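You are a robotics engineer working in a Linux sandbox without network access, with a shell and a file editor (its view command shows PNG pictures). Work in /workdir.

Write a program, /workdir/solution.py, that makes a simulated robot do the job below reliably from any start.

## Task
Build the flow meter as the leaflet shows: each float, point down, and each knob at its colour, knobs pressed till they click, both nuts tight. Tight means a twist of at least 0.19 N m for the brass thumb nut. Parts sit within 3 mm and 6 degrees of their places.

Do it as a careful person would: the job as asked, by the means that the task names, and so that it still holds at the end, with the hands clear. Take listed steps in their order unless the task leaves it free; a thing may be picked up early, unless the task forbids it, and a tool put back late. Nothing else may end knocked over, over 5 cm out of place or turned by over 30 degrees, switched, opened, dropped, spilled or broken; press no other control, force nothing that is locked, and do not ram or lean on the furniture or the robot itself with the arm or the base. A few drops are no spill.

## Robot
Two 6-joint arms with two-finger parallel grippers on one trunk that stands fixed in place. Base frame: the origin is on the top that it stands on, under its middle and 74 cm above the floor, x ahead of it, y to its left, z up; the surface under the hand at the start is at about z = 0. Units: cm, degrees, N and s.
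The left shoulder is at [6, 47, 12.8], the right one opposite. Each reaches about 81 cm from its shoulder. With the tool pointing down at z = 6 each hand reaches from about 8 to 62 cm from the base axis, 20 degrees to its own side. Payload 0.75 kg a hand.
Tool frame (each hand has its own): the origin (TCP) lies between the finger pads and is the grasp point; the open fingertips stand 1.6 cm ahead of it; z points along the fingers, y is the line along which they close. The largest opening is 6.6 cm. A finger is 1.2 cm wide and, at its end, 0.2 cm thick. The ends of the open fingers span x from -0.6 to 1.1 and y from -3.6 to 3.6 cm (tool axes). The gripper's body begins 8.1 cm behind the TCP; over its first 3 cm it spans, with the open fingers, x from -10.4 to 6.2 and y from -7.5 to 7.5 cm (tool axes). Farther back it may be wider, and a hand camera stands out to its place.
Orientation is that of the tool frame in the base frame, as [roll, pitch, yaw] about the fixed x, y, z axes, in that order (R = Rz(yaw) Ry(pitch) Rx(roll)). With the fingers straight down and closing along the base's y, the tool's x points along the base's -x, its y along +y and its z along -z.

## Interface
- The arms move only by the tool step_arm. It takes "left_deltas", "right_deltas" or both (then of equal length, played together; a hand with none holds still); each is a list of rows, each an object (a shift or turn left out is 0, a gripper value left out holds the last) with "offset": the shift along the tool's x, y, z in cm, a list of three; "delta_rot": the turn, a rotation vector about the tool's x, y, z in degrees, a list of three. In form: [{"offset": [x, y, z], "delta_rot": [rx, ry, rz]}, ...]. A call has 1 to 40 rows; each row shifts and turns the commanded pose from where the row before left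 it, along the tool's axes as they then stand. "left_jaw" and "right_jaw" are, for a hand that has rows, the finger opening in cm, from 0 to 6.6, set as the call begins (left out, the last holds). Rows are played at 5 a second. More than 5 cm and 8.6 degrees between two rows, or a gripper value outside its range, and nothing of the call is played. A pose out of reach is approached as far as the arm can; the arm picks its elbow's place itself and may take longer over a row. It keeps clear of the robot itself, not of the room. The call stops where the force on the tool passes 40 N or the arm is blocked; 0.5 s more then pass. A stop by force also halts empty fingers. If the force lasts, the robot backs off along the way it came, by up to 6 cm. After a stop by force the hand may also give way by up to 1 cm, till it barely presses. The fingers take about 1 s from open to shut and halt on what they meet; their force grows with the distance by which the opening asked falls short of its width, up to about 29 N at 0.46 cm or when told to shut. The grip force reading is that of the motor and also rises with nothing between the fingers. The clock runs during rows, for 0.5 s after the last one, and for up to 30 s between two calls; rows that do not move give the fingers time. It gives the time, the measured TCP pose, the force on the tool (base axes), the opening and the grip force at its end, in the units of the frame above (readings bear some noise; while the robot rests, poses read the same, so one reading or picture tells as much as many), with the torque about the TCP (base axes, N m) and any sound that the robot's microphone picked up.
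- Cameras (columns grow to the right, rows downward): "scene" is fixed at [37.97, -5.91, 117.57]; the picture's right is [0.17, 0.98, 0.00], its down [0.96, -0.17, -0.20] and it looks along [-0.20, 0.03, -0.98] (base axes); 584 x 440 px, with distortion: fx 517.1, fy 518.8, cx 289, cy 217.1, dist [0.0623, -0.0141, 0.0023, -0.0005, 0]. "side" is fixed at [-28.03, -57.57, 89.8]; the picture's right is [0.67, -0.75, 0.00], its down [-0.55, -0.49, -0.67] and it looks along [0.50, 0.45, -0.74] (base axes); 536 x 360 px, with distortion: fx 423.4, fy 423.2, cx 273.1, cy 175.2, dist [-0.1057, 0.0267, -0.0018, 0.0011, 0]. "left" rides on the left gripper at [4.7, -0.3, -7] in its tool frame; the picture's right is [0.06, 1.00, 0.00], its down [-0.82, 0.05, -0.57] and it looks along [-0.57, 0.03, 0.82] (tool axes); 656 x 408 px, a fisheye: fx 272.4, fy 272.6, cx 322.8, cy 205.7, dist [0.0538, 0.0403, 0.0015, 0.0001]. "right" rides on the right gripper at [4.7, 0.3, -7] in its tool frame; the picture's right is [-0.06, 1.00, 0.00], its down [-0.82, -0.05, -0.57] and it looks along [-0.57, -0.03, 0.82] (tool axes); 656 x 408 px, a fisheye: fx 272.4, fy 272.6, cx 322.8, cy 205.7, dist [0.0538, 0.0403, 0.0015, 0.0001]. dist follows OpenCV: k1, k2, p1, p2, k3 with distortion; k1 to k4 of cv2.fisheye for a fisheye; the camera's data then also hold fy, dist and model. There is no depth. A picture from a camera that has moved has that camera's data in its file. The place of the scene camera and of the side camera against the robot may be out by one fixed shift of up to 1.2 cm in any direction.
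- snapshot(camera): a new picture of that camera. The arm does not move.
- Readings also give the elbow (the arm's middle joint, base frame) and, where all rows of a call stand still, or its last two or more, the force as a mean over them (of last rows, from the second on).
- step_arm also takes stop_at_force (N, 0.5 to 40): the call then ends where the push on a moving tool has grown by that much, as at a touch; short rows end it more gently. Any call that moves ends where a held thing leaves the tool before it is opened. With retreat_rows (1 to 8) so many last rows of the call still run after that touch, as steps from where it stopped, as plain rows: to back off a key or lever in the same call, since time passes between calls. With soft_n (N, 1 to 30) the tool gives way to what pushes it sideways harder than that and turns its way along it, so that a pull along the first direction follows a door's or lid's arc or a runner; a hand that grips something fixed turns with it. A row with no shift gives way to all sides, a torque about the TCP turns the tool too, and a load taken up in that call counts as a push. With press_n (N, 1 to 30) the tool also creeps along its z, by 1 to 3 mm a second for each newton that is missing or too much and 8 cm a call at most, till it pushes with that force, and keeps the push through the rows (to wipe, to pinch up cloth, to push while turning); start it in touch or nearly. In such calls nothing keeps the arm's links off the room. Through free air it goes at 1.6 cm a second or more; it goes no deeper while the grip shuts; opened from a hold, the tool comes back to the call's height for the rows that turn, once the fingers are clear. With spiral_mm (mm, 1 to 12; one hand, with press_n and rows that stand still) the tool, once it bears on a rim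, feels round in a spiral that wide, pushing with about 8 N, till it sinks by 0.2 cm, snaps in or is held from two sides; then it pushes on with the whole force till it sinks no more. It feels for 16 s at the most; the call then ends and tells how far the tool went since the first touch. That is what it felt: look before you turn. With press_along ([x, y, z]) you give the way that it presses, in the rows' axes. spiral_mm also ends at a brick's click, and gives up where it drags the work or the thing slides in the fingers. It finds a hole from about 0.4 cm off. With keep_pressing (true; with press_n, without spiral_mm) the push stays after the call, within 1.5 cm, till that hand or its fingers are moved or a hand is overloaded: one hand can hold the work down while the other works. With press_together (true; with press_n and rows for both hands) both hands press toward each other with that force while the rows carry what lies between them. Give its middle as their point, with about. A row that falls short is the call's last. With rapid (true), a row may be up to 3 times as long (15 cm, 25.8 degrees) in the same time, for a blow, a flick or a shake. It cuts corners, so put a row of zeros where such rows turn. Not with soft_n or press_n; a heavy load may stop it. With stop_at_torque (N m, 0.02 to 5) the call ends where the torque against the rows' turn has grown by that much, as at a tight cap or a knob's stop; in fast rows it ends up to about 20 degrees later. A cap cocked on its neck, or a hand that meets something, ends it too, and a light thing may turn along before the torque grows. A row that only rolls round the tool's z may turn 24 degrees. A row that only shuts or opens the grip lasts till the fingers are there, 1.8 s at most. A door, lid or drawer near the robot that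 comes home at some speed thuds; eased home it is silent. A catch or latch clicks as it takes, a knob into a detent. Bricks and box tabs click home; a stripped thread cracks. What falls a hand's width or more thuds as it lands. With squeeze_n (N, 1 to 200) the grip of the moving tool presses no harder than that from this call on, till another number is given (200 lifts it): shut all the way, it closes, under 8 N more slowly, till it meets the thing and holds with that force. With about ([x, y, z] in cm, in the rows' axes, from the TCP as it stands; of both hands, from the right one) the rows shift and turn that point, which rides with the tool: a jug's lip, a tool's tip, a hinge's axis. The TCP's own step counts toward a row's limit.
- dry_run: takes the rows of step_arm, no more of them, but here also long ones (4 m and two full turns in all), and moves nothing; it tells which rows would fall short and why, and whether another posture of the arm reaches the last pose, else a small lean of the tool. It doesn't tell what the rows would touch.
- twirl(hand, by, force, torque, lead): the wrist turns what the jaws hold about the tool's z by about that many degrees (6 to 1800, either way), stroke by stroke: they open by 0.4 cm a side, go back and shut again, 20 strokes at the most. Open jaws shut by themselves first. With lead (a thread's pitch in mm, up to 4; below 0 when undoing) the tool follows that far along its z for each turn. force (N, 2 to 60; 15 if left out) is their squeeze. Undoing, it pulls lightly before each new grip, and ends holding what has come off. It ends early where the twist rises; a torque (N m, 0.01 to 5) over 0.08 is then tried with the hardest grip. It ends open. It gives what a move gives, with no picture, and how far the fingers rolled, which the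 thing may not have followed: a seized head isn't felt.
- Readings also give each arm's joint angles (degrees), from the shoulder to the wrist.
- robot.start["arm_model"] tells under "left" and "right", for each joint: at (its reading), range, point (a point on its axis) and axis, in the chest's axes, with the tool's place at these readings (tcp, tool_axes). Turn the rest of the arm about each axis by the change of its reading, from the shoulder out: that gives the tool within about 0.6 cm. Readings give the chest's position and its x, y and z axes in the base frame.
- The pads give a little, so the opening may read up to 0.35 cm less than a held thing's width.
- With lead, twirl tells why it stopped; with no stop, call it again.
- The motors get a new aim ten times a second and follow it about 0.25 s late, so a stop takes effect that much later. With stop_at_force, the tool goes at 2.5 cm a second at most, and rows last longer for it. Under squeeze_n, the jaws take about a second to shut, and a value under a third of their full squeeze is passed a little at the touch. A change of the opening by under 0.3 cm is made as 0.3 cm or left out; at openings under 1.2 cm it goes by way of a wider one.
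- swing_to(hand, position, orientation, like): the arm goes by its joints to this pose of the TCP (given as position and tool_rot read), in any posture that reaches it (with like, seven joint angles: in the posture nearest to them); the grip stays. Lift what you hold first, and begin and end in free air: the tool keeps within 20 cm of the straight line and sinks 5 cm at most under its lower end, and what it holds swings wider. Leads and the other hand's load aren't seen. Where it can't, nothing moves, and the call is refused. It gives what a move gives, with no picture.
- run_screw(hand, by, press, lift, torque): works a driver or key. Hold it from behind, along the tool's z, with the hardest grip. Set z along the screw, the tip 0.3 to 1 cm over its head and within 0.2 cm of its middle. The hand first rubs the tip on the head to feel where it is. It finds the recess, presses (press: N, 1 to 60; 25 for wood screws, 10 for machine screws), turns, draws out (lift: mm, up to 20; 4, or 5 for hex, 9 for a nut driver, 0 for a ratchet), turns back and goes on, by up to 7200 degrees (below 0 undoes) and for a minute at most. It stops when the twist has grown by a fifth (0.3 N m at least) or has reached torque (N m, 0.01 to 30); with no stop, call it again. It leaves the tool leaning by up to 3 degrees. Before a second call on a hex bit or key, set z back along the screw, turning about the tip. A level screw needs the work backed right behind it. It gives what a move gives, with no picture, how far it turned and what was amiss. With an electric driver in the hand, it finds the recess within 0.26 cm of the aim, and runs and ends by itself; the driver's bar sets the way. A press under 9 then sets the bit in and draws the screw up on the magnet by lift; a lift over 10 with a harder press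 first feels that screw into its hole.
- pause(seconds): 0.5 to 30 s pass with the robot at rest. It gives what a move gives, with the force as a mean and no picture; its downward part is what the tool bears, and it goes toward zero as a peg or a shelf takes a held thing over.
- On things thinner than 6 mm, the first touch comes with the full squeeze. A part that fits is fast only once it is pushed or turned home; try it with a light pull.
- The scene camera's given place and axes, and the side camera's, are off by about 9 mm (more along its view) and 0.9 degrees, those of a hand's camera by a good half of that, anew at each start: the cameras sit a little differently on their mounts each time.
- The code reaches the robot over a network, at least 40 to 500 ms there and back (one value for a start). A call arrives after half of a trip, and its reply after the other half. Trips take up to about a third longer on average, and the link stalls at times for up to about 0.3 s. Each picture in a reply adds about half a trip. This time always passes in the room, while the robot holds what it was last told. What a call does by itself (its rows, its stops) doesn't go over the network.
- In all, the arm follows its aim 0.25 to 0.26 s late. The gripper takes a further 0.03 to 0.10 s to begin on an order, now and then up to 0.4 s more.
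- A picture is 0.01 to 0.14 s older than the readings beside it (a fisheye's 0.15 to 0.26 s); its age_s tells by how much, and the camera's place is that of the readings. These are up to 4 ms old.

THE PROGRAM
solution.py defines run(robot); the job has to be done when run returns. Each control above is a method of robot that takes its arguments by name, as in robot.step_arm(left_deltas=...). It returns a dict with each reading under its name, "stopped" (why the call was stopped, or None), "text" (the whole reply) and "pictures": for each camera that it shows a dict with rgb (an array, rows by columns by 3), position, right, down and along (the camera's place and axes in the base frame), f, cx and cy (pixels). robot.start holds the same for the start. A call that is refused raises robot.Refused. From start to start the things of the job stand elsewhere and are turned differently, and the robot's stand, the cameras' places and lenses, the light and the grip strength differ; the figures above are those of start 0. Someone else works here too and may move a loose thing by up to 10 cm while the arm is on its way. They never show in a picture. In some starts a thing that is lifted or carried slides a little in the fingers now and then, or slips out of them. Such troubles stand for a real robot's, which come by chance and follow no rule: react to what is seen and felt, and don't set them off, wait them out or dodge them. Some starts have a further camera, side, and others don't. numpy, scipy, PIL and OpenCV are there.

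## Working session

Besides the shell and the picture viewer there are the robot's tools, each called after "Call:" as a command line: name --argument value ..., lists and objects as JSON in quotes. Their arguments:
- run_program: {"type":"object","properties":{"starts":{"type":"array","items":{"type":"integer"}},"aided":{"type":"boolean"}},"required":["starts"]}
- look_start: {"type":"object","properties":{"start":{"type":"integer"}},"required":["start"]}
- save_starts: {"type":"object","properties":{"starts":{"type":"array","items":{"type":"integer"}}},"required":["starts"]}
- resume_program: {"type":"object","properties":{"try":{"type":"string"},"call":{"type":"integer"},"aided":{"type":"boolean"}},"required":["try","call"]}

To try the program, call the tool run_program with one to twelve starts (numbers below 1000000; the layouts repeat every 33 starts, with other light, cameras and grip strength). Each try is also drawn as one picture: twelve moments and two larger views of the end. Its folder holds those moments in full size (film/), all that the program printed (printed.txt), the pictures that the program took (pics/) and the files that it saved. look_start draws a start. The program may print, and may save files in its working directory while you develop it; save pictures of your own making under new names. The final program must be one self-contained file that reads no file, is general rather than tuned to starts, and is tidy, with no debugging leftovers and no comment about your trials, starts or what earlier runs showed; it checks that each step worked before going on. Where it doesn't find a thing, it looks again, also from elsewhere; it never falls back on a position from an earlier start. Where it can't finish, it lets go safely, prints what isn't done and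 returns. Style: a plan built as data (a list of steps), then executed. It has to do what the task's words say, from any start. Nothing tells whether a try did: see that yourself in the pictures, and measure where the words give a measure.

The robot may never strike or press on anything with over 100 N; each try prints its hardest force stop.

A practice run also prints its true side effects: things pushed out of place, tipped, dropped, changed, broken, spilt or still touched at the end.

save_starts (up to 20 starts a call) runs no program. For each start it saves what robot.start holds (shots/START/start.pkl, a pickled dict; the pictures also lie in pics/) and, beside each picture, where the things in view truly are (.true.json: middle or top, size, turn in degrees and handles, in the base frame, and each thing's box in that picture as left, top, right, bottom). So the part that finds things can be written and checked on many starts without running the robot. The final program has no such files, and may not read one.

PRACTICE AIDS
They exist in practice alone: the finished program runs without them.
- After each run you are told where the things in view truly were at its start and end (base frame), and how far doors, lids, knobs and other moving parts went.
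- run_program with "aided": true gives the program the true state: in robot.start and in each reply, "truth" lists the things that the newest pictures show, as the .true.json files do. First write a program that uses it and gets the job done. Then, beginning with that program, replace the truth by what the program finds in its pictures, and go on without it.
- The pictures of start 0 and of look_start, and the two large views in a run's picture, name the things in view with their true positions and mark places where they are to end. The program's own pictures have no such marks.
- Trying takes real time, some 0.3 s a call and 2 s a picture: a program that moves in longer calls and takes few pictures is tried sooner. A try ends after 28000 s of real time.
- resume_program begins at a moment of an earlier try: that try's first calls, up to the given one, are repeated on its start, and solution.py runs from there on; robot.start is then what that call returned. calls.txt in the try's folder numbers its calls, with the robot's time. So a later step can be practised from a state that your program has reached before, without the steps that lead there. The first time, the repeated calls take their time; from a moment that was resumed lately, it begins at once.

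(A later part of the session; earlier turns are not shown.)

```bash
cd /workdir && cat src/30_space.py src/35_shapes.py src/40_models.py
```

```text
# ---------------------------------------------------------------- free space

def block(x0, x1, y0, y1, z0, z1, corner=0.0):
    """A solid as its middle, its half sizes and the radius of its upright corners."""
    return [(x0 + x1) / 2, (y0 + y1) / 2, (z0 + z1) / 2, (x1 - x0) / 2, (y1 - y0) / 2, (z1 - z0) / 2, corner]


def post(x, y, radius, z0, z1):
    return block(x - radius, x + radius, y - radius, y + radius, z0, z1, radius)


class Solids:
    """Solids at their poses, given as pairs of a pose and a list of solids."""

    def __init__(self, groups):
        listed = [(where, solid) for where, solids in groups for solid in solids]
        sizes = np.array([solid for _, solid in listed], np.float32).reshape(-1, 7)
        frames = np.array([where for where, _ in listed]).reshape(-1, 4, 4) @ pose(sizes[:, :3])
        self.into, self.half, self.corner = inverse(frames).astype(np.float32), sizes[:, 3:6], sizes[:, 6]
        extent = (np.abs(frames[:, :3, :3]) @ self.half[..., None])[..., 0]
        self.low, self.high = frames[:, :3, 3] - extent, frames[:, :3, 3] + extent

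    def distance(self, points, limit):
        """From each point to the nearest solid: below 0 inside one, and the limit at most."""
        P = np.ascontiguousarray(points.reshape(-1, 3).T, np.float32)
        nearest = np.full(P.shape[1], limit, np.float32)
        near = ((self.low - limit < P.max(1)) & (self.high + limit > P.min(1))).all(1)
        for k in np.flatnonzero(near):
            x, y, z = np.abs(self.into[k, :3, :3] @ P + self.into[k, :3, 3:]) - self.half[k, :, None]
            side = outside(x + self.corner[k], y + self.corner[k]) - self.corner[k]
            np.minimum(nearest, outside(side, z), out=nearest)
        return nearest.reshape(points.shape[:-1])


def outside(a, b):
    return np.sqrt(np.maximum(a, 0)**2 + np.maximum(b, 0)**2) + np.minimum(np.maximum(a, b), 0)


FINGERTIP = 1.6


def finger_section(z):
    """A finger at this z of the tool: its ends in x, and how far its two faces lie outside the opening."""
    back = FINGERTIP - z
    return (np.maximum(-0.12 - 0.365 * back, -2.7), np.minimum(0.86 + 0.21 * back, 2.4),
            0.1 * back, np.minimum(0.23 + 0.41 * back, 2.9))


def finger_balls():
    balls = []
    for z in (1.47, 1.2, 0.85, 0.4, -0.15, -0.8, -1.6, -2.6, -3.8, -5.2, -6.8):
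        low, high, inner, outer = finger_section(z)
        low, radius = min(low, -0.6), (outer - inner) / 2
        count = int(np.clip(np.ceil((high - low) / radius / 2), 2, 5))
        balls += [(x, inner + radius, z, radius) for x in np.linspace(low + radius, high - radius, count)]
    return np.array(balls)


FINGER_BALLS = finger_balls()
BODY_BALLS = np.array(
    [(x, y, -9.9, 2.0) for x in (-2.3, 0.8) for y in (-6, -3, 0, 3, 6)]
    + [(4.7, y, -8.4, 2.0) for y in (-0.8, 0.8)]
    + [(x, y, z, 2.4) for x, z in ((-5.5, -12.5), (-8.8, -11.3), (-9.0, -14)) for y in (-1.2, 1.2)]
    + [(0, 0, z, 3.8) for z in (-13.5, -17, -20.5)])

COARSE_HAND = np.array([(0, 0, -2, 4.5), (0, -4, -9, 4.5), (0, 4, -9, 4.5), (-7, 0, -12, 4.5), (0, 0, -17, 4.5)])


def hand_balls(opening):
    """Balls (x, y, z, radius) in the tool's frame that fill the gripper."""
    finger = FINGER_BALLS + [0, opening / 2, 0, 0]
    return np.vstack([finger, finger * [1, -1, 1, 1], BODY_BALLS])


def filling(shape, where):
    """Balls that fill a thing at this pose."""
    balls = []
    for solid in np.array(shape.solids):
        radius = max(solid[3:6].min(), min(solid[3:5].min(), 1.2), 0.5)
        spans = np.maximum(solid[3:6] - 0.7 * radius, 0) * (solid[3:6] > 1.01 * radius)
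        steps = grid(*(np.linspace(-span, span, int(np.ceil(1.1 * span / max(radius, 0.9))) + 1) for span in spans))
        balls += [(*apply(where, solid[:3] + step), radius) for step in zip(*steps)]
    return np.array(balls)


def arm_balls(arm, q, balls):
    """The middles and radii of the tool's balls, and of some along the arm, at these joint angles."""
    elbow, wrist, tool = arm.links(q)
    along = np.array([0.0, 0.2, 0.4, 0.6, 0.8])[:, None]
    forearm = elbow[..., None, :] + along * (wrist - elbow)[..., None, :]
    middles = np.concatenate([apply(tool, balls[:, :3]), forearm], -2)
    return middles, np.append(balls[:, 3], [5.0, 4.5, 4.0, 3.5, 3.5])


class Space:
    """The room that one arm has among solids, with these balls riding on its tool."""

    WEIGHTS = np.array([1.0, 1.0, 0.7, 0.4, 0.45, 0.25])

    def __init__(self, arm, solids, balls):
        self.arm, self.solids, self.balls = arm, solids, balls

    def clearance(self, q):
        """The smallest gap at each set of joint angles, up to 3 cm; far below 0 out of reach."""
        q = np.asarray(q)
        gaps = np.full(q.shape[:-1], -9.0)
        valid = np.isfinite(q).all(-1)
        if valid.any():
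            middles, radii = arm_balls(self.arm, q[valid], self.balls)
            gaps[valid] = np.minimum((self.solids.distance(middles, 8.0) - radii).min(-1), 3.0)
        return gaps

    def route(self, start, goal, margin=1.8):
        """Joint angles that lead from start to goal with this gap, or with less near ends that have less."""
        ends, end_gaps = self.arm.tool_at([start, goal])[:, :3, 3], self.clearance([start, goal])

        def surplus(q):
            away = norm(self.arm.tool_at(q)[:, None, :3, 3] - ends, axis=-1)
            return self.clearance(q) - np.minimum((end_gaps - 0.2 + 0.15 * away).min(-1), margin)

        def passable(a, b):
            return surplus(np.linspace(a, b, int(norm((b - a) * self.WEIGHTS) / 1.0) + 2)).min() >= 0

        if passable(start, goal):
            return [goal]
        chance = np.random.default_rng(0)
        level = self.arm.tool_at(np.linspace(start, goal, 5))
        raised = self.arm.joints_for(np.vstack([shifted(level, rise * Z) for rise in (2, 4, 7, 10, 14)]))
        for spread, count in ((0, 0), (8, 300), (16, 300), (30, 500)):
            along = np.clip(chance.uniform(-0.2, 1.2, (count, 1)), 0, 1)
            nodes = np.vstack([raised, start + along * (goal - start) + chance.normal(0, spread, (count, 6))])
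            nodes = nodes[self.arm.leeway(nodes) > 0]
            nodes = np.vstack([start, goal, nodes[surplus(nodes) > 0.3][:110]])
            lengths = norm((nodes[:, None] - nodes) * self.WEIGHTS, axis=-1) + 3
            free = set()
            for _ in range(250):
                came_from = dijkstra(lengths, indices=1, return_predecessors=True)[1]
                if came_from[0] < 0:
                    break
                way = [0]
                while way[-1] != 1:
                    way.append(came_from[way[-1]])
                for a, b in zip(way, way[1:]):
                    if (a, b) not in free and not passable(nodes[a], nodes[b]):
                        lengths[a, b] = lengths[b, a] = 0
                        break
                    free.add((a, b))
                else:
                    return list(nodes[way[1:]])
        raise Trouble(f"the {self.arm.side} arm finds no free way")


# ---------------------------------------------------------------- the things

# Weights of red, green and blue whose sum is higher inside an edge than outside; ANY takes any contrast.
ANY = np.zeros(3)
BRIGHT = np.array([0.3, 0.4, 0.3])
GREY = np.array([0.8, -1.4, 0.6])
PAINTS = {"red": np.array([1, -0.7, -0.3]), "yellow": np.array([0.5, 0.5, -1]), "blue": np.array([-0.8, -0.2, 1])}


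def ring(x, y, z, radius, paint, count=20):
    """Samples of an edge, in rows of point, tangent, outward direction and paint."""
    out = turn(Z, (np.arange(count) + 0.5) * 360 / count) @ X
    return np.hstack([(x, y, z) + radius * out, np.cross(Z, out), out, np.tile(paint, (count, 1))])


def band(z, radius, count):
    """Samples of both edges of a thin dark line round a turned part."""
    edges = [ring(0, 0, z + 0.04 * side, radius, -BRIGHT, count) for side in (1, -1)]
    edges[0][:, 6:9], edges[1][:, 6:9] = Z, -Z
    return np.vstack(edges)


def line(a, b, outward, paint, count):
    along = np.subtract(b, a)
    points = a + along * (np.arange(count)[:, None] + 0.5) / count
    return np.hstack([points, np.tile([*unit(along), *outward, *paint], (count, 1))])


def rectangle(x0, x1, y0, y1, z, paint, corner=0.3, spacing=0.7):
    across, along = int((x1 - x0) / spacing) + 1, int((y1 - y0) / spacing) + 1
    return np.vstack(
        [line((x, y0 + corner, z), (x, y1 - corner, z), s * X, paint, along) for x, s in ((x0, -1), (x1, 1))]
        + [line((x0 + corner, y, z), (x1 - corner, y, z), s * Y, paint, across) for y, s in ((y0, -1), (y1, 1))])


@dataclass(eq=False)
class Shape:
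    """What a thing fills, and the edges that show it.

    A part also has a paint that sets its outline off, a tint by which it is
    searched for, and holds: the points at which the pads may take it. A
    turned part has a profile of (z, radius) points; the others are blocks.
    """
    name: str
    solids: list
    edges: np.ndarray = field(default_factory=lambda: np.zeros((0, 12)))
    paint: np.ndarray = None
    tint: str = None
    holds: tuple = ()
    profile: np.ndarray = None
    is_clear: bool = False

    @property
    def height(self):
        return max(solid[2] + solid[5] for solid in self.solids)

    @property
    def width(self):
        return 2 * max(solid[3] for solid in self.solids)

    @property
    def is_round(self):
        return self.profile is not None

    @property
    def middle(self):
        return self.height / 2 * Z

    @cached_property
    def lying(self):
        """The poses in which the part can rest on its side, with its middle over the origin."""
        z, r = self.profile.T if self.is_round else ((0, self.height), (self.width / 2,) * 2)
        corners = np.float32([*zip(z, r), *zip(z, np.negative(r))])
        hull = cv2.convexHull(corners)[:, 0]
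        poses = []
        for a, b in zip(hull, np.roll(hull, -1, 0)):
            axial, radial = unit(b - a)[::-1] * [1, -1]
            if norm(b - a) > 0.8 and radial > 0.5:
                R = turn(Y, np.degrees(np.arccos(-axial)))
                poses.append(pose(-(R @ self.middle) * [1, 1, 0] + (axial * a[0] + radial * a[1]) * Z, R))
        return poses

    def outline(self, eye):
        """The edge samples that face an eye at this point of the thing's frame."""
        edges = self.edges
        if not self.is_clear:
            edges = edges[~hidden(Solids([(pose(), self.solids)]), edges[:, :3], eye, -0.04)]
        if self.paint is None:
            return edges
        if not self.is_round:
            return np.vstack([edges, self.block_silhouette(eye)])
        rim = self.silhouette(eye)
        beside = rim[:, :3] + 0.08 * rim[:, 6:9]
        ray = beside[:, None] + unit(beside - eye)[:, None] * np.arange(-5, 5, 0.1)[:, None]
        radius = np.interp(ray[..., 2], *self.profile.T, left=-1, right=-1)
        return np.vstack([edges, rim[~(norm(ray[..., :2], axis=-1) < radius).any(1)]])

    def block_silhouette(self, eye):
        middle, half, axes = np.array(self.solids[0][:3]), np.array(self.solids[0][3:6]), np.eye(3)
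        rows = [np.zeros((0, 12))]
        for a, b in itertools.combinations(range(3), 2):
            along = max(half[3 - a - b] - 0.4, 0.05) * axes[3 - a - b]
            for s, t in itertools.product((1, -1), repeat=2):
                if (s * (eye - middle)[a] > half[a]) != (t * (eye - middle)[b] > half[b]):
                    out = s * axes[a] + t * axes[b]
                    corner = middle + half * out
                    rows.append(line(corner - along, corner + along, out, self.paint, int(4 * along.max()) + 1))
        return np.vstack(rows)

    def silhouette(self, eye):
        z, r = np.vstack([(self.profile[0, 0], 0), self.profile, (self.profile[-1, 0], 0)]).T
        normals = unit(np.stack([np.diff(z), -np.diff(r)], -1))
        bearing, far = np.degrees(np.arctan2(eye[1], eye[0])), np.hypot(*eye[:2]) + 1e-6
        rows = []
        for k, (radial, axial) in enumerate(normals):
            cosine = (r[k] - axial * (eye[2] - z[k]) / max(radial, 1e-9)) / far
            if radial > 0.1 and abs(cosine) < 1:
                for side in (1, -1):
                    out = turn(Z, bearing + side * np.degrees(np.arccos(cosine))) @ X
                    rows.append(line(r[k] * out + z[k] * Z, r[k + 1] * out + z[k + 1] * Z, radial * out + axial * Z,
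                                     self.paint, int(3.5 * (z[k + 1] - z[k]) ** 0.8) + 1))
            if k:
                corner = ring(0, 0, z[k], r[k], self.paint, int(10 + 22 * r[k]))
                faces = [n[0] * corner[:, 6:9] + n[1] * Z for n in normals[k - 1:k + 1]]
                facing = [(face * (eye - corner[:, :3])).sum(1) for face in faces]
                corner[:, 6:9] = unit(faces[0] * np.abs(facing[1])[:, None] + faces[1] * np.abs(facing[0])[:, None])
                rows.append(corner[facing[0] * facing[1] < 0])
        return np.vstack(rows)


def hidden(solids, points, eye, margin):
    """Whether solids, grown by the margin, stand between the points and the eye."""
    if not len(points):
        return np.zeros(0, bool)
    steps = np.append(np.arange(0.3 + 3 * max(margin, 0), 6, 0.25), np.arange(6, 22, 0.45))
    ray = eye - points
    steps = np.minimum(steps, norm(ray, axis=1, keepdims=True))
    return (solids.distance(points[:, None] + unit(ray)[:, None] * steps[..., None], 1.0) < margin).any(1)


def turned(name, profile, paint, tint, holds, edges=(), is_clear=False):
    walls = zip(profile, profile[1:])
    solids = [post(0, 0, max(r0, r1), z0, z1) for (z0, r0), (z1, r1) in walls if z1 > z0]
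    edges = np.vstack([np.zeros((0, 12)), *edges])
    return Shape(name, solids, edges, paint, tint, tuple((0, 0, z) for z in holds), np.array(profile, float), is_clear)


@dataclass(eq=False)
class Thing:
    shape: Shape
    pose: np.ndarray
    state: str = "fixed"  # or, of a part: racked, loose, held, placed, missing

    @property
    def middle(self):
        return apply(self.pose, self.shape.middle)


def solids_of(things):
    return Solids([(thing.pose, thing.shape.solids) for thing in things])


COLOUR_Y = {"red": 4.6, "yellow": 0.0, "blue": -4.6}
DECK, KNOB_DECK, KNOB_X, SLOT_X, ROD_Y, ROD_TOP = 3.5, 2.515, -4.2, 1.73, 8.6, 15.05
WHITE = GREY + BRIGHT

METER = Shape(
    "meter",
    [block(-6.7, 3.4, -11.85, 11.85, 0, 0.6), block(-2, 2.8, -9.8, 9.8, 0, DECK), block(-6.2, -2, -7.2, 7.2, 0, KNOB_DECK)]
    + [post(KNOB_X, y, 0.3, KNOB_DECK, DECK + 0.5) for y in COLOUR_Y.values()]
    + [block(2.8, 5.0, y - 0.4, y + 0.4, 1.3, 2.5) for y in COLOUR_Y.values()]
    + [post(0, y, 0.3, DECK, ROD_TOP) for y in (ROD_Y, -ROD_Y)],
    np.vstack(
        [ring(KNOB_X, y, KNOB_DECK, radius, side * PAINTS[colour])
         for colour, y in COLOUR_Y.items() for radius, side in ((1.482, 1), (1.093, -1))]
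        + [ring(0, y, DECK, 1.421, PAINTS[colour]) for colour, y in COLOUR_Y.items()]
        + [rectangle(-2, 2.805, -9.778, 9.778, DECK, BRIGHT),
           line((-6.183, -6.8, KNOB_DECK), (-6.183, 6.8, KNOB_DECK), -X, BRIGHT, 20)]
        + [line((-5.9, s * 7.16, KNOB_DECK), (-2.6, s * 7.16, KNOB_DECK), s * Y, BRIGHT, 6) for s in (1, -1)]))
METER_BLOCKS = Shape("meter without its foot plate", METER.solids[1:])

FINGERS = Shape("open fingers", [], np.vstack([
    line(np.multiply(a, mirror), np.multiply(b, mirror), np.multiply(outward, mirror), -BRIGHT, count)
    for mirror in ((1, 1, 1), (1, -1, 1)) for a, b, outward, count in (
        ((0.70, 3.293, 1.5), (0.01, 3.290, 1.5), (0, -1, 0.3), 8),
        ((0.926, 3.658, 1.2), (1.544, 4.906, -1.8), (1, 0.3, 0.3), 18),
        ((-0.218, 3.321, 1.2), (-1.933, 3.800, -3.5), (-0.3, -1, 0), 18))]))

LEAFLET = Shape("leaflet", [block(0.55 * z - 0.2, 18, -21.4, 21.4, z, z + 3) for z in range(0, 27, 3)])

TUBE_RACK = Shape("tube rack", [block(-7.8, 2.2, -8.2, 8.2, 0, 2.4, 0.6)], np.vstack(
    [rectangle(-7.81, 2.21, -8.21, 8.21, 2.4, WHITE, 0.8)]
    + [ring(-5.8, y, 2.4, 0.685, -BRIGHT, 14) for y in (5.5, 0, -5.5)]))
SLEEVE_RACK = Shape("sleeve rack", [block(-5, 5, -10.4, 10.4, 0, 2.2, 0.6)], np.vstack(
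    [rectangle(-5.01, 5.01, -10.42, 10.42, 2.2, WHITE, 0.8)]
    + [ring(-3.22, y, 2.2, 0.7, -BRIGHT, 14) for y in (4.4, 0, -4.4)]))

KNOBS = {colour: turned(colour + " knob", [(0, 1), (1.66, 1), (1.8, 0.86)], paint, colour, [1.1])
         for colour, paint in PAINTS.items()}
FLOATS = {colour: turned(colour + " float", [(0, 0.23), (0.5, 0.625), (2.13, 0.625), (2.2, 0.58)], paint, colour, [1.85])
          for colour, paint in PAINTS.items()}
STOPPER = turned("stopper", [(0, 0.67), (0.85, 0.67), (0.85, 1.15), (1.7, 1.15), (1.7, 0.43), (4.15, 0.42), (4.6, 0.32)],
                 WHITE, "light", [1.4, 3.3])
NUT = turned("nut", [(0, 0.57), (0.45, 0.57), (0.45, 0.97), (1.4, 0.97)], PAINTS["yellow"], "yellow", [1.0],
             [ring(0, 0, 1.4, 0.32, -BRIGHT, 16), ring(0, 0, 1.4, 0.97, PAINTS["yellow"], 30)])
SLEEVE = turned("sleeve", [(0, 0.65), (8.5, 0.65)], ANY, "light", [7.2], [ring(0, 0, 8.5, 0.31, -BRIGHT, 12)])
TUBE = turned("tube", [(0, 1), (9, 1)], ANY, "light", [7.6],
              [band(4.5, 1.02, 10), band(7, 1.02, 24), ring(0, 0, 9, 0.71, -BRIGHT, 20)], is_clear=True)
PLATE = Shape("backing plate", [block(-0.2, 0.2, -7, 7, 0, 9.4)], paint=ANY, tint="light",
              holds=tuple((0, side * y, 8.75) for side in (1, -1) for y in (1.2, 1.6, 2.2, 3.1)))
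BAR = Shape("head bar", [block(-2.2, 2.2, -9.8, 9.8, 0, 1.6)],
            np.vstack([ring(0, y, 1.6, 0.54, -BRIGHT, 12) for y in COLOUR_Y.values()]
                      + [ring(0, y, 1.6, 0.37, -BRIGHT, 10) for y in (ROD_Y, -ROD_Y)]),
            -BRIGHT, "dark", ((0, 0, 1.0),))

# What the racks always hold, and the holes in which a small part may stand.
RACKED = {TUBE_RACK: [(TUBE, flat(0, y, 0.6)) for y in (5.5, 0, -5.5)],
          SLEEVE_RACK: [(SLEEVE, flat(0, y, 0.65)) for y in (8.8, -8.8)] + [(PLATE, flat(3.8, 0, 0.6))]}
HOLES = {TUBE_RACK: [(shape, flat(-5.8, y, 1.5)) for y in (5.5, 0, -5.5) for shape in FLOATS.values()],
         SLEEVE_RACK: [(STOPPER, flat(-3.2, y, 1.35)) for y in (4.4, 0, -4.4)]}
LOOSE = [*KNOBS.values(), *FLOATS.values(), STOPPER, STOPPER, STOPPER, NUT, NUT]
```

```bash
cd /workdir && cat src/45_fit.py src/50_search.py src/52_finder.py src/55_calibration.py
```

```text
# ---------------------------------------------------------------- fitting edges to pictures

@dataclass
class Fit:
    pose: np.ndarray
    information: np.ndarray
    support: float
    count: float

    @property
    def score(self):
        """The share of the edges that were found, less where they are few."""
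        return self.support * self.count / (self.count + 10)


UNSEEN = Fit(pose(), np.zeros((6, 6)), 0.0, 0.0)


def play_of(shift, turns, frame=pose()):
    """How far a thing may be off along and about the axes of a frame that rides on it, as a 6 x 6 matrix."""
    R = frame[:3, :3]
    carried = np.block([[R, np.radians(np.cross(frame[:3, 3], R.T).T)], [0 * R, R]])
    return carried * np.maximum(np.concatenate([np.broadcast_to(shift, 3), np.broadcast_to(turns, 3)]), 0.005)


def visible_edges(shape, where, view, hiders=None):
    to_camera = inverse(view.camera) @ where
    edges = shape.outline(inverse(to_camera)[:3, 3])
    points = apply(to_camera, edges[:, :3])
    keep = view.within(view.pixels(points)) & (points[:, 2] > 0)
    edges, points = edges[keep], points[keep]
    if view.arm and shape is not FINGERS:
        edges = edges[~view.behind_fingers(points, 0.03)]
    if hiders is not None:
        edges = edges[~hidden(hiders, apply(where, edges[:, :3]), view.camera[:3, 3], 0.05)]
    return edges


def edge_pixels(edges, to_camera, view):
    """The samples' pixels, and the outward normals of their edges in the picture."""
    uv, ahead, out = (view.pixels(apply(to_camera, edges[:, :3] + 0.01 * step))
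                      for step in (0, edges[:, 3:6], edges[:, 6:9]))
    normal = unit(ahead - uv)[:, ::-1] * [-1, 1]
    return uv, normal * np.sign((normal * (out - uv)).sum(1))[:, None]


def contrast(inside_less_outside, paint):
    any_kind = ~paint.any(-1)
    return np.where(any_kind, 0.6 * norm(inside_less_outside, axis=-1), (inside_less_outside * paint).sum(-1))


def find_edges(view, uv, normal, paint, reach):
    """How far along each normal an edge lies, and a weight for its strength."""
    steps = np.arange(-reach - 2, reach + 2.01, 0.25)
    image = view.rgb.astype(np.float32)
    colours = sum(sample(image, (uv + k * normal[:, ::-1] * [-1, 1])[:, None] + steps[:, None] * normal[:, None],
                         cv2.INTER_CUBIC) for k in (-1, 0, 1)) / 3
    slope = contrast(-4 * ndimage.gaussian_filter1d(colours, 2.6, axis=1, order=1, mode="nearest"), paint[:, None])
    before, here, after, steps = slope[:, :-2], slope[:, 1:-1], slope[:, 2:], steps[1:-1]
    peak = (here > before) & (here >= after) & (here > 0) & (np.abs(steps) <= reach)
    best = np.where(peak, np.sqrt(np.abs(here)) * np.exp(-0.5 * (steps / reach)**2), -1).argmax(1)
    a, b, c, found = (values[np.arange(len(uv)), best] for values in (before, here, after, peak))
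    offset = steps[best] + np.where(found, 0.125 * (a - c) / np.minimum(a - 2 * b + c, -1e-9), 0)
    grain = np.sqrt(np.where(paint.any(1), (paint @ view.grain * paint).sum(1), 0.36 * view.grain.trace()))
    return offset, found * np.clip((b - 2 * grain - 0.7) / (3 * grain + 2), 0, 1)


def refine(shape, start, sights, guess, spread, reaches):
    """Moves a pose till its edges lie on those of the pictures.

    Blur makes all edges seem a little farther in or out, which is a seventh unknown.
    """
    where, prior = start, np.diag([0, 0, 0, 0, 0, 0, 60.0])
    prior[:6, :6] = np.linalg.inv(spread @ spread.T)
    for reach in reaches:
        slopes, offsets, strengths = [], [], []
        for view, camera, edges in sights:
            to_camera = inverse(camera) @ where
            uv, normal = edge_pixels(edges, to_camera, view)
            offset, strength = find_edges(view, uv, normal, edges[:, 9:], reach)
            moved = view.pixels(apply(to_camera, edges[:, None, :3] + 1e-3 * np.eye(3))) - uv[:, None]
            slope = 1e3 * (moved * normal[:, None]).sum(-1)
            slopes.append(np.column_stack([slope, np.radians(np.cross(edges[:, :3], slope)), np.ones(len(uv))]))
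            offsets.append(offset)
            strengths.append(strength * view.within(uv))
        J, offset, strength = np.vstack(slopes), np.concatenate(offsets), np.concatenate(strengths)
        astray, step = np.append(twist_of(inverse(guess) @ where), 0), np.zeros(7)
        for width in (0.8, 0.6, 0.45, 0.4, 0.4):
            weight = strength / (1 + ((offset - J @ step) / (width * reach))**2)**2
            information = J.T @ (J * weight[:, None])
            step = np.linalg.solve(information + prior, J.T @ (weight * offset) - prior @ astray)
        where = where @ twist(step[:6])
    agreement = strength / (1 + ((offset - J @ step) / 1.2)**2)**2
    shared = np.outer(information[6, :6], information[6, :6]) / (information[6, 6] + prior[6, 6])
    return Fit(where, information[:6, :6] - shared, agreement.mean(), agreement.sum())


def likely_poses(sights, guess, spread, tries):
    """Poses round the guess, best first, with the share of their edges that have contrast in the pictures."""
    steps = np.random.default_rng(0).normal(0, 1, (tries, 6))
    steps[0] = 0
    poses = guess @ twist(steps @ spread.T)
    scores = np.zeros(tries)
    for view, camera, edges in sights:
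        edges = edges[::len(edges) // 90 + 1]
        normal = edge_pixels(edges, inverse(camera) @ guess, view)[1]
        uv = view.pixels(apply(inverse(camera) @ poses, edges[:, :3]))
        inside, outside = (sample(view.blurred, uv + side * normal).astype(np.float32) for side in (-1.8, 1.8))
        step = np.maximum(contrast(inside - outside, edges[:, 9:]), 0)
        scores += (np.tanh(step / 30) * view.within(uv)).mean(1) / len(sights)
    order = np.argsort(-scores)
    return poses[order], scores[order]


def sights_of(shape, where, views, hiders):
    sights = [(view, view.camera, visible_edges(shape, where, view, hiders)) for view in views]
    return [sight for sight in sights if len(sight[2]) > 3]


def fit(shape, guess, views, spread, hiders=None, tries=0):
    """The pose of a thing, known beforehand within a spread (see play_of)."""
    sights = sights_of(shape, guess, views, hiders)
    if not sights:
        return UNSEEN
    starts = [guess, *likely_poses(sights, guess, spread, tries)[0][:3]] if tries else [guess]
    best = max((refine(shape, start, sights, guess, spread, (5, 3, 2)) for start in starts), key=lambda f: f.count)
    sights = sights_of(shape, best.pose, views, hiders)
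    return refine(shape, best.pose, sights, guess, spread, (2.5, 1.6, 1.6)) if sights else UNSEEN


# ---------------------------------------------------------------- searching the table

CELL = 0.3
CELL_X, CELL_Y = np.arange(-8, 62, CELL), np.arange(-64, 64, CELL)
HUES = {"red": (0.9, -0.12), "yellow": (0.18, -1.05), "blue": (-0.47, 0.51)}


def table_cells(z, stride=1):
    return np.stack(np.meshgrid(CELL_X[::stride], CELL_Y[::stride], [z], indexing="ij"), -1)[:, :, 0]


def sight_mask(view):
    """The pixels that show the room rather than the arm's own fingers."""
    height, width = view.rgb.shape[:2]
    mask = np.uint8(view.within(np.stack(np.meshgrid(np.arange(width), np.arange(height)), -1)))
    if view.arm:
        levels = np.arange(FINGERTIP + 0.15, -7.5, -0.35)
        low, high, inner, outer = finger_section(levels)
        for side in (1, -1):
            corners = [np.stack([x, side * (view.opening / 2 + y), levels], -1)
                       for x in (low - 0.1, high + 0.1) for y in (inner - 0.1, outer + 0.1)]
            uv = view.pixels(apply(inverse(view.arm.mount), np.stack(corners, 1)))
            for a, b in zip(uv, uv[1:]):
                cv2.fillConvexPoly(mask, cv2.convexHull(np.vstack([a, b]).astype(np.int32)), 0)
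    return mask


def covered(view, things):
    """The pixels that these things may fill."""
    mask = np.zeros(view.rgb.shape[:2], np.uint8)
    steps = np.stack(grid((-1, 0, 1), (-1, -0.5, 0, 0.5, 1), (-1, 1)), -1)
    for thing in things:
        for solid in np.array(thing.shape.solids):
            points = apply(inverse(view.camera) @ thing.pose, solid[:3] + steps * (solid[3:6] + 0.2))
            points = points[unit(points)[:, 2] > -0.1]
            if len(points) > 2:
                cv2.fillConvexPoly(mask, cv2.convexHull(view.pixels(points).astype(np.int32)), 1)
    return mask > 0


def tints(view, mask):
    """Maps from 0 to 255 of how red, yellow, blue, light, dark and bare the pixels are, judged against the mat."""
    logs = np.log(cv2.GaussianBlur(view.rgb.astype(np.float32), (0, 0), 0.6) + 4)
    colours = np.dstack([logs[..., 0] - logs[..., 1], logs[..., 2] - logs[..., 1], logs[..., 1]])
    uv = view.project(table_cells(0, 4))
    mat = sample(colours, uv)[(sample(mask, uv, cv2.INTER_NEAREST) > 0) & view.within(uv)]
    mat = mat[mat[:, 2] > np.percentile(mat[:, 2], 15)]
    green = -mat[:, 0] - mat[:, 1]
    a, b, light = np.moveaxis(colours - np.median(mat[green > np.percentile(green, 55)], 0), -1, 0)
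    maps = {}
    for colour, (u, v) in HUES.items():
        along, across = (a - 0.17) * u + (b - 0.12) * v, np.abs((a - 0.17) * v - (b - 0.12) * u)
        maps[colour] = np.clip((along - across) / (u * u + v * v) / 0.35, 0, 1) * (light > -1.7)
    greyish = np.clip((a + 0.5 * b) / 0.1 - 0.5, 0, 1)
    maps["light"] = greyish * np.clip(2.2 - np.hypot(a - 0.19, b - 0.06) / 0.09, 0, 1) * np.clip(light / 0.25 + 1.8, 0, 1)
    maps["dark"] = np.clip((-light - 0.3) / 0.2, 0, 1) * np.clip(3 - np.hypot(a - 0.17, b - 0.12) / 0.08, 0, 1)
    maps["bare"] = np.clip(2 - np.hypot(a, 0.6 * b) / 0.06, 0, 1)
    return {name: np.uint8(255 * values) for name, values in maps.items()}


class Map:
    """The tints of several pictures, laid over each other on level planes."""

    def __init__(self, views):
        self.views = views
        self.masks = [sight_mask(view) for view in views]
        self.tints = [tints(view, mask) for view, mask in zip(views, self.masks)]

    def leave_out(self, things):
        for view, mask in zip(self.views, self.masks):
            mask[covered(view, things)] = 0

    def layers(self, z, *names):
        totals, weights = 0.0, 0.01
        for view, maps, mask in zip(self.views, self.tints, self.masks):
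            points = apply(inverse(view.camera), table_cells(z)).astype(np.float32)
            uv = view.pixels(points)
            weight = sample(mask, uv, cv2.INTER_NEAREST) * (view.camera[2, 3] / norm(points, axis=-1))**4
            totals, weights = totals + weight * np.array([sample(maps[name], uv) for name in names]), weights + weight
        return (totals / weights / 255).astype(np.float32)

    def meter(self):
        """Finds the meter by its six coloured rings."""
        r = CELL * np.hypot(*np.mgrid[-8:9, -8:9])
        band, around = np.exp(-((r - 1.3) / 0.25)**2), (r > 1.9) & (r < 2.3)
        kernel = band / band.sum() - around / around.sum()
        marks = [(np.sqrt(np.clip(cv2.filter2D(layer, -1, kernel), 0, 0.5)), x, y, 1 / 4.2)
                 for x, z in ((0, DECK), (KNOB_X, KNOB_DECK))
                 for layer, y in zip(self.layers(z, *COLOUR_Y), COLOUR_Y.values())]
        return best_places(marks, np.arange(-180, 180, 3))[0]

    def leaflet(self):
        """Finds the leaflet, which faces the robot, by where the mat ends at its foot."""
        bare = cv2.GaussianBlur(self.layers(0, "bare")[0], (0, 0), 1.0)
        marks = [(bare, x, y, -0.1 * x) for y in np.linspace(-20, 20, 17) for x in (-0.6, 0.6)]
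        marks += [(bare, x, side * y, weight) for side in (1, -1) for x, y, weight in ((1, 22.5, 0.15), (1, 20, -0.15))]
        return best_places(marks, np.arange(-40, 41, 1.0))[0]

    def slab(self, shape, tint):
        """The likeliest poses of a rack or the bar, going by its flat top."""
        x, y, _, half_x, half_y = shape.solids[0][:5]
        top = cv2.GaussianBlur(self.layers(shape.height, tint)[0], (0, 0), 1.5)
        rim = rectangle(-half_x, half_x, -half_y, half_y, 0, ANY, spacing=2.8)
        marks = [(top, *(edge[:2] + out * edge[6:8]), weight / len(rim))
                 for edge in rim for out, weight in ((-0.7, 1.0), (0.9, -0.7))]
        return [middle @ flat(0, 0, 0, yaw) @ pose((-x, -y, 0))
                for middle in best_places(marks, np.arange(-90, 90, 3), 3) for yaw in (0, 180)]

    def tint_inside(self, shape, where, views, hiders):
        """How much of a part's tint the pictures have just within its outline, from 0 to 1."""
        values = [0.0]
        for view, camera, edges in sights_of(shape, where, views, hiders):
            uv, normal = edge_pixels(edges, inverse(camera) @ where, view)
            values += list(sample(self.tints[self.views.index(view)][shape.tint], uv - 2 * normal) / 255)
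        return np.mean(values)

    def blobs(self, tint, count):
        """The places of the strongest small patches of a tint."""
        layer = self.layers(1.3, tint)[0]
        patch = cv2.GaussianBlur(layer, (0, 0), 1.6) - 0.8 * cv2.GaussianBlur(layer, (0, 0), 7)
        return [np.array([CELL_X[i], CELL_Y[j], 0]) for i, j in peaks(patch, 1.2, count) if patch[i, j] > 0.1]


def peaks(scores, apart, count):
    """The cells of the highest scores that are each the highest within a distance."""
    i, j = np.nonzero(scores == ndimage.maximum_filter(scores, 2 * int(apart / CELL) + 1))
    return [(i[k], j[k]) for k in np.argsort(-scores[i, j])[:count]]


def best_places(marks, yaws, count=1):
    """The poses at which marks (a layer, x, y and a weight each) sum highest."""
    size, pad = (len(CELL_X), len(CELL_Y)), 90
    padded = {id(layer): np.pad(layer, pad, mode="edge") for layer, *_ in marks}
    scores, turns = np.full(size, -np.inf), np.zeros(size)
    for yaw in yaws:
        R = turn(Z, yaw)[:2, :2]
        total = np.zeros(size, np.float32)
        for layer, x, y, weight in marks:
            i, j = np.rint(R @ (x, y) / CELL).astype(int) + pad
            total += np.float32(weight) * padded[id(layer)][i:i + size[0], j:j + size[1]]
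        turns[total > scores] = yaw
        scores = np.maximum(scores, total)
    return [flat(CELL_X[i], CELL_Y[j], 0, turns[i, j]) for i, j in peaks(scores, 3, count)]


# ---------------------------------------------------------------- finding the parts

def resting_play(shape, where, shift, turns):
    """How far a part that rests on something may be off: along the table, and about the vertical."""
    upright = where[2, 2] > 0.99
    rocking = 0.3 if upright else turns / 2
    yawing = 0 if shape.is_round and upright else turns
    return play_of((shift, shift, 0.06), (rocking, rocking, yawing), pose(shape.middle, where[:3, :3].T))


def best_fit(shape, guesses, views, hiders, shift=0.45, turns=12):
    """The best fit of a resting part, begun from the most promising of these poses."""
    promise = []
    for guess in guesses:
        sights = sights_of(shape, guess, views, hiders)
        if sights:
            poses, scores = likely_poses(sights, guess, resting_play(shape, guess, shift, turns), 250)
            promise.append((scores[0], poses[0]))
    fits = [fit(shape, where, views, resting_play(shape, where, shift / 2, turns / 2), hiders)
            for _, where in sorted(promise, key=lambda pair: -pair[0])[:1 + len(guesses) // 8]]
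    return max(fits, key=lambda found: found.score, default=UNSEEN)


def find_parts(survey, shapes, standing, seats):
    """Poses for as many of these shapes as the pictures show, apart from the things known to stand there."""
    hiders = solids_of(standing)
    sought = [shape.tint for shape in shapes]
    spots = {tint: survey.blobs(tint, 4 + sought.count(tint)) for tint in set(sought)}
    options = []

    def consider(shape, guesses, **leeway):
        views = nearest_views(survey.views, apply(guesses[0], shape.middle), 3)
        found = best_fit(shape, guesses, views, hiders, **leeway)
        if found.support > 0.55 and survey.tint_inside(shape, found.pose, views, hiders) > 0.35:
            options.append((shape, found))

    def choose():
        chosen, wanted = [], list(shapes)
        for shape, found in sorted(options, key=lambda option: -option[1].score * (6 + option[1].pose[2, 2])):
            thing = Thing(shape, found.pose, "loose")
            if shape in wanted and all(norm(thing.middle - other.middle) > 1.2 for other, _ in chosen):
                chosen.append((thing, found))
                wanted.remove(shape)
        return chosen

    holes = [(shape, rack.pose @ hole) for rack in standing for shape, hole in HOLES.get(rack.shape, ())]
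    for shape in dict.fromkeys(shapes):
        for where in (where for kind, where in [*holes, *seats] if kind is shape):
            consider(shape, [where], shift=0.1)
        for spot in spots[shape.tint]:
            consider(shape, [pose(spot + floor_at(spot, standing) * Z)])
    sure = [thing for thing, found in choose() if found.support > 0.68]
    for shape in dict.fromkeys(shapes):
        if sum(thing.shape is shape for thing in sure) < shapes.count(shape):
            for spot in spots[shape.tint]:
                if all(norm((thing.middle - spot)[:2]) > 1.2 for thing in sure):
                    consider(shape, [flat(*spot[:2], floor_at(spot, standing), yaw) @ rest
                                     for rest in shape.lying for yaw in range(0, 360, 30)], shift=0.6)
    return choose()


def floor_at(spot, standing):
    """The height of the top on which a part at this spot would rest."""
    heights = np.arange(0.05, 4, 0.1)
    return 0.1 * np.sum(solids_of(standing).distance(spot * [1, 1, 0] + heights[:, None] * Z, 1.0) < 0)


# ---------------------------------------------------------------- calibration

# Of the joints' readings, the camera's mount and the shoulder's place.
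LIKELY_ERRORS = np.array([[3.0] * 6, [0.7] * 6, [0.4, 0.4, 0.2, 0.2, 0.2, 0.01]])


@dataclass
class Sighting:
    """A landmark's pose in a camera's frame, with weights that tell how well each direction is known."""
    view: View
    landmark: Thing
    pose: np.ndarray
    weights: np.ndarray


def sighting(view, landmark, found):
    floor = np.diag(np.square([0.02, 0.02, 0.02, 0.08, 0.08, 0.08]))
    information = found.information @ np.linalg.inv(np.eye(6) + floor @ found.information)
    sizes, axes = np.linalg.eigh((information + information.T) / 2)
    return Sighting(view, landmark, inverse(view.camera) @ found.pose, (axes * np.sqrt(np.maximum(sizes, 0))).T)


def mount_from_fingers(arm, views):
    """The camera's pose on the gripper, as the open fingers in its pictures show it, or None."""
    still = [copy.copy(view) for view in views]
    for view in still:
        view.read_joints, view.known = views[0].read_joints, views[0].known
    along = unit(arm.mount[:3, 3])
    found = max((fit(FINGERS, still[0].tool @ pose(far * along), still, play_of(0.5, 0.5), tries=4000)
                 for far in (-2, -1, 0, 1, 2)), key=lambda f: f.count)
    found = max(found, fit(FINGERS, found.pose, still, play_of(0.3, 0.5), tries=4000), key=lambda f: f.count)
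    return inverse(found.pose) @ still[0].camera if found.support > 0.55 else None


def calibrate(arms, sightings):
    """Finds the arms' errors, the cameras' mounts and the landmarks' poses that agree with the sightings."""
    landmarks = list(dict.fromkeys(s.landmark for s in sightings))
    groups = [[s for s in sightings if s.view.arm is arm] for arm in arms]

    def adopt(values):
        hands, places = values[:18 * len(arms)].reshape(-1, 3, 6), values[18 * len(arms):].reshape(-1, 4)
        for arm, (offsets, mount, foot) in zip(arms, hands):
            arm.offsets, arm.mount = offsets, arm.given_mount @ twist(mount)
            arm.misplaced = pose(arm.shoulder) @ twist(foot) @ pose(-arm.shoulder)
        for thing, place in zip(landmarks, places):
            thing.pose = flat(*place)
        return hands, places

    def misfit(values):
        hands, places = adopt(values)
        terms = [places[:, 2] / 0.06, (hands / LIKELY_ERRORS).ravel()]
        for arm, group in zip(arms, groups):
            if arm.seen_mount is not None:
                terms.append(twist_of(arm.mount @ inverse(arm.seen_mount)) / [0.08, 0.025, 0.08, 0.4, 0.4, 0.4])
            if group:
                cameras = arm.tool_at(np.array([s.view.read_joints for s in group]) + arm.offsets) @ arm.mount
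                seen = cameras @ np.array([s.pose for s in group])
                astray = twist_of(inverse(seen) @ np.array([s.landmark.pose for s in group]))
                terms.append((np.array([s.weights for s in group]) @ astray[..., None]).ravel())
        return np.concatenate(terms)

    start = [[*arm.offsets, *twist_of(inverse(arm.given_mount) @ arm.mount),
              *twist_of(pose(-arm.shoulder) @ arm.misplaced @ pose(arm.shoulder))] for arm in arms]
    start += [[*thing.pose[:3, 3], yaw_of(thing.pose)] for thing in landmarks]
    values = np.concatenate(start)
    for width in (300, 100, 30, 10, 5, 3, 3, 3):
        here = misfit(values)
        slopes = np.array([misfit(values + 1e-4 * step) - here for step in np.eye(len(values))]).T / 1e-4
        weights = 1 / np.hypot(1, here / width)
        values -= np.linalg.lstsq(slopes * weights[:, None], here * weights, rcond=None)[0]
    return np.mean(np.minimum(np.abs(misfit(values)), 5))
```

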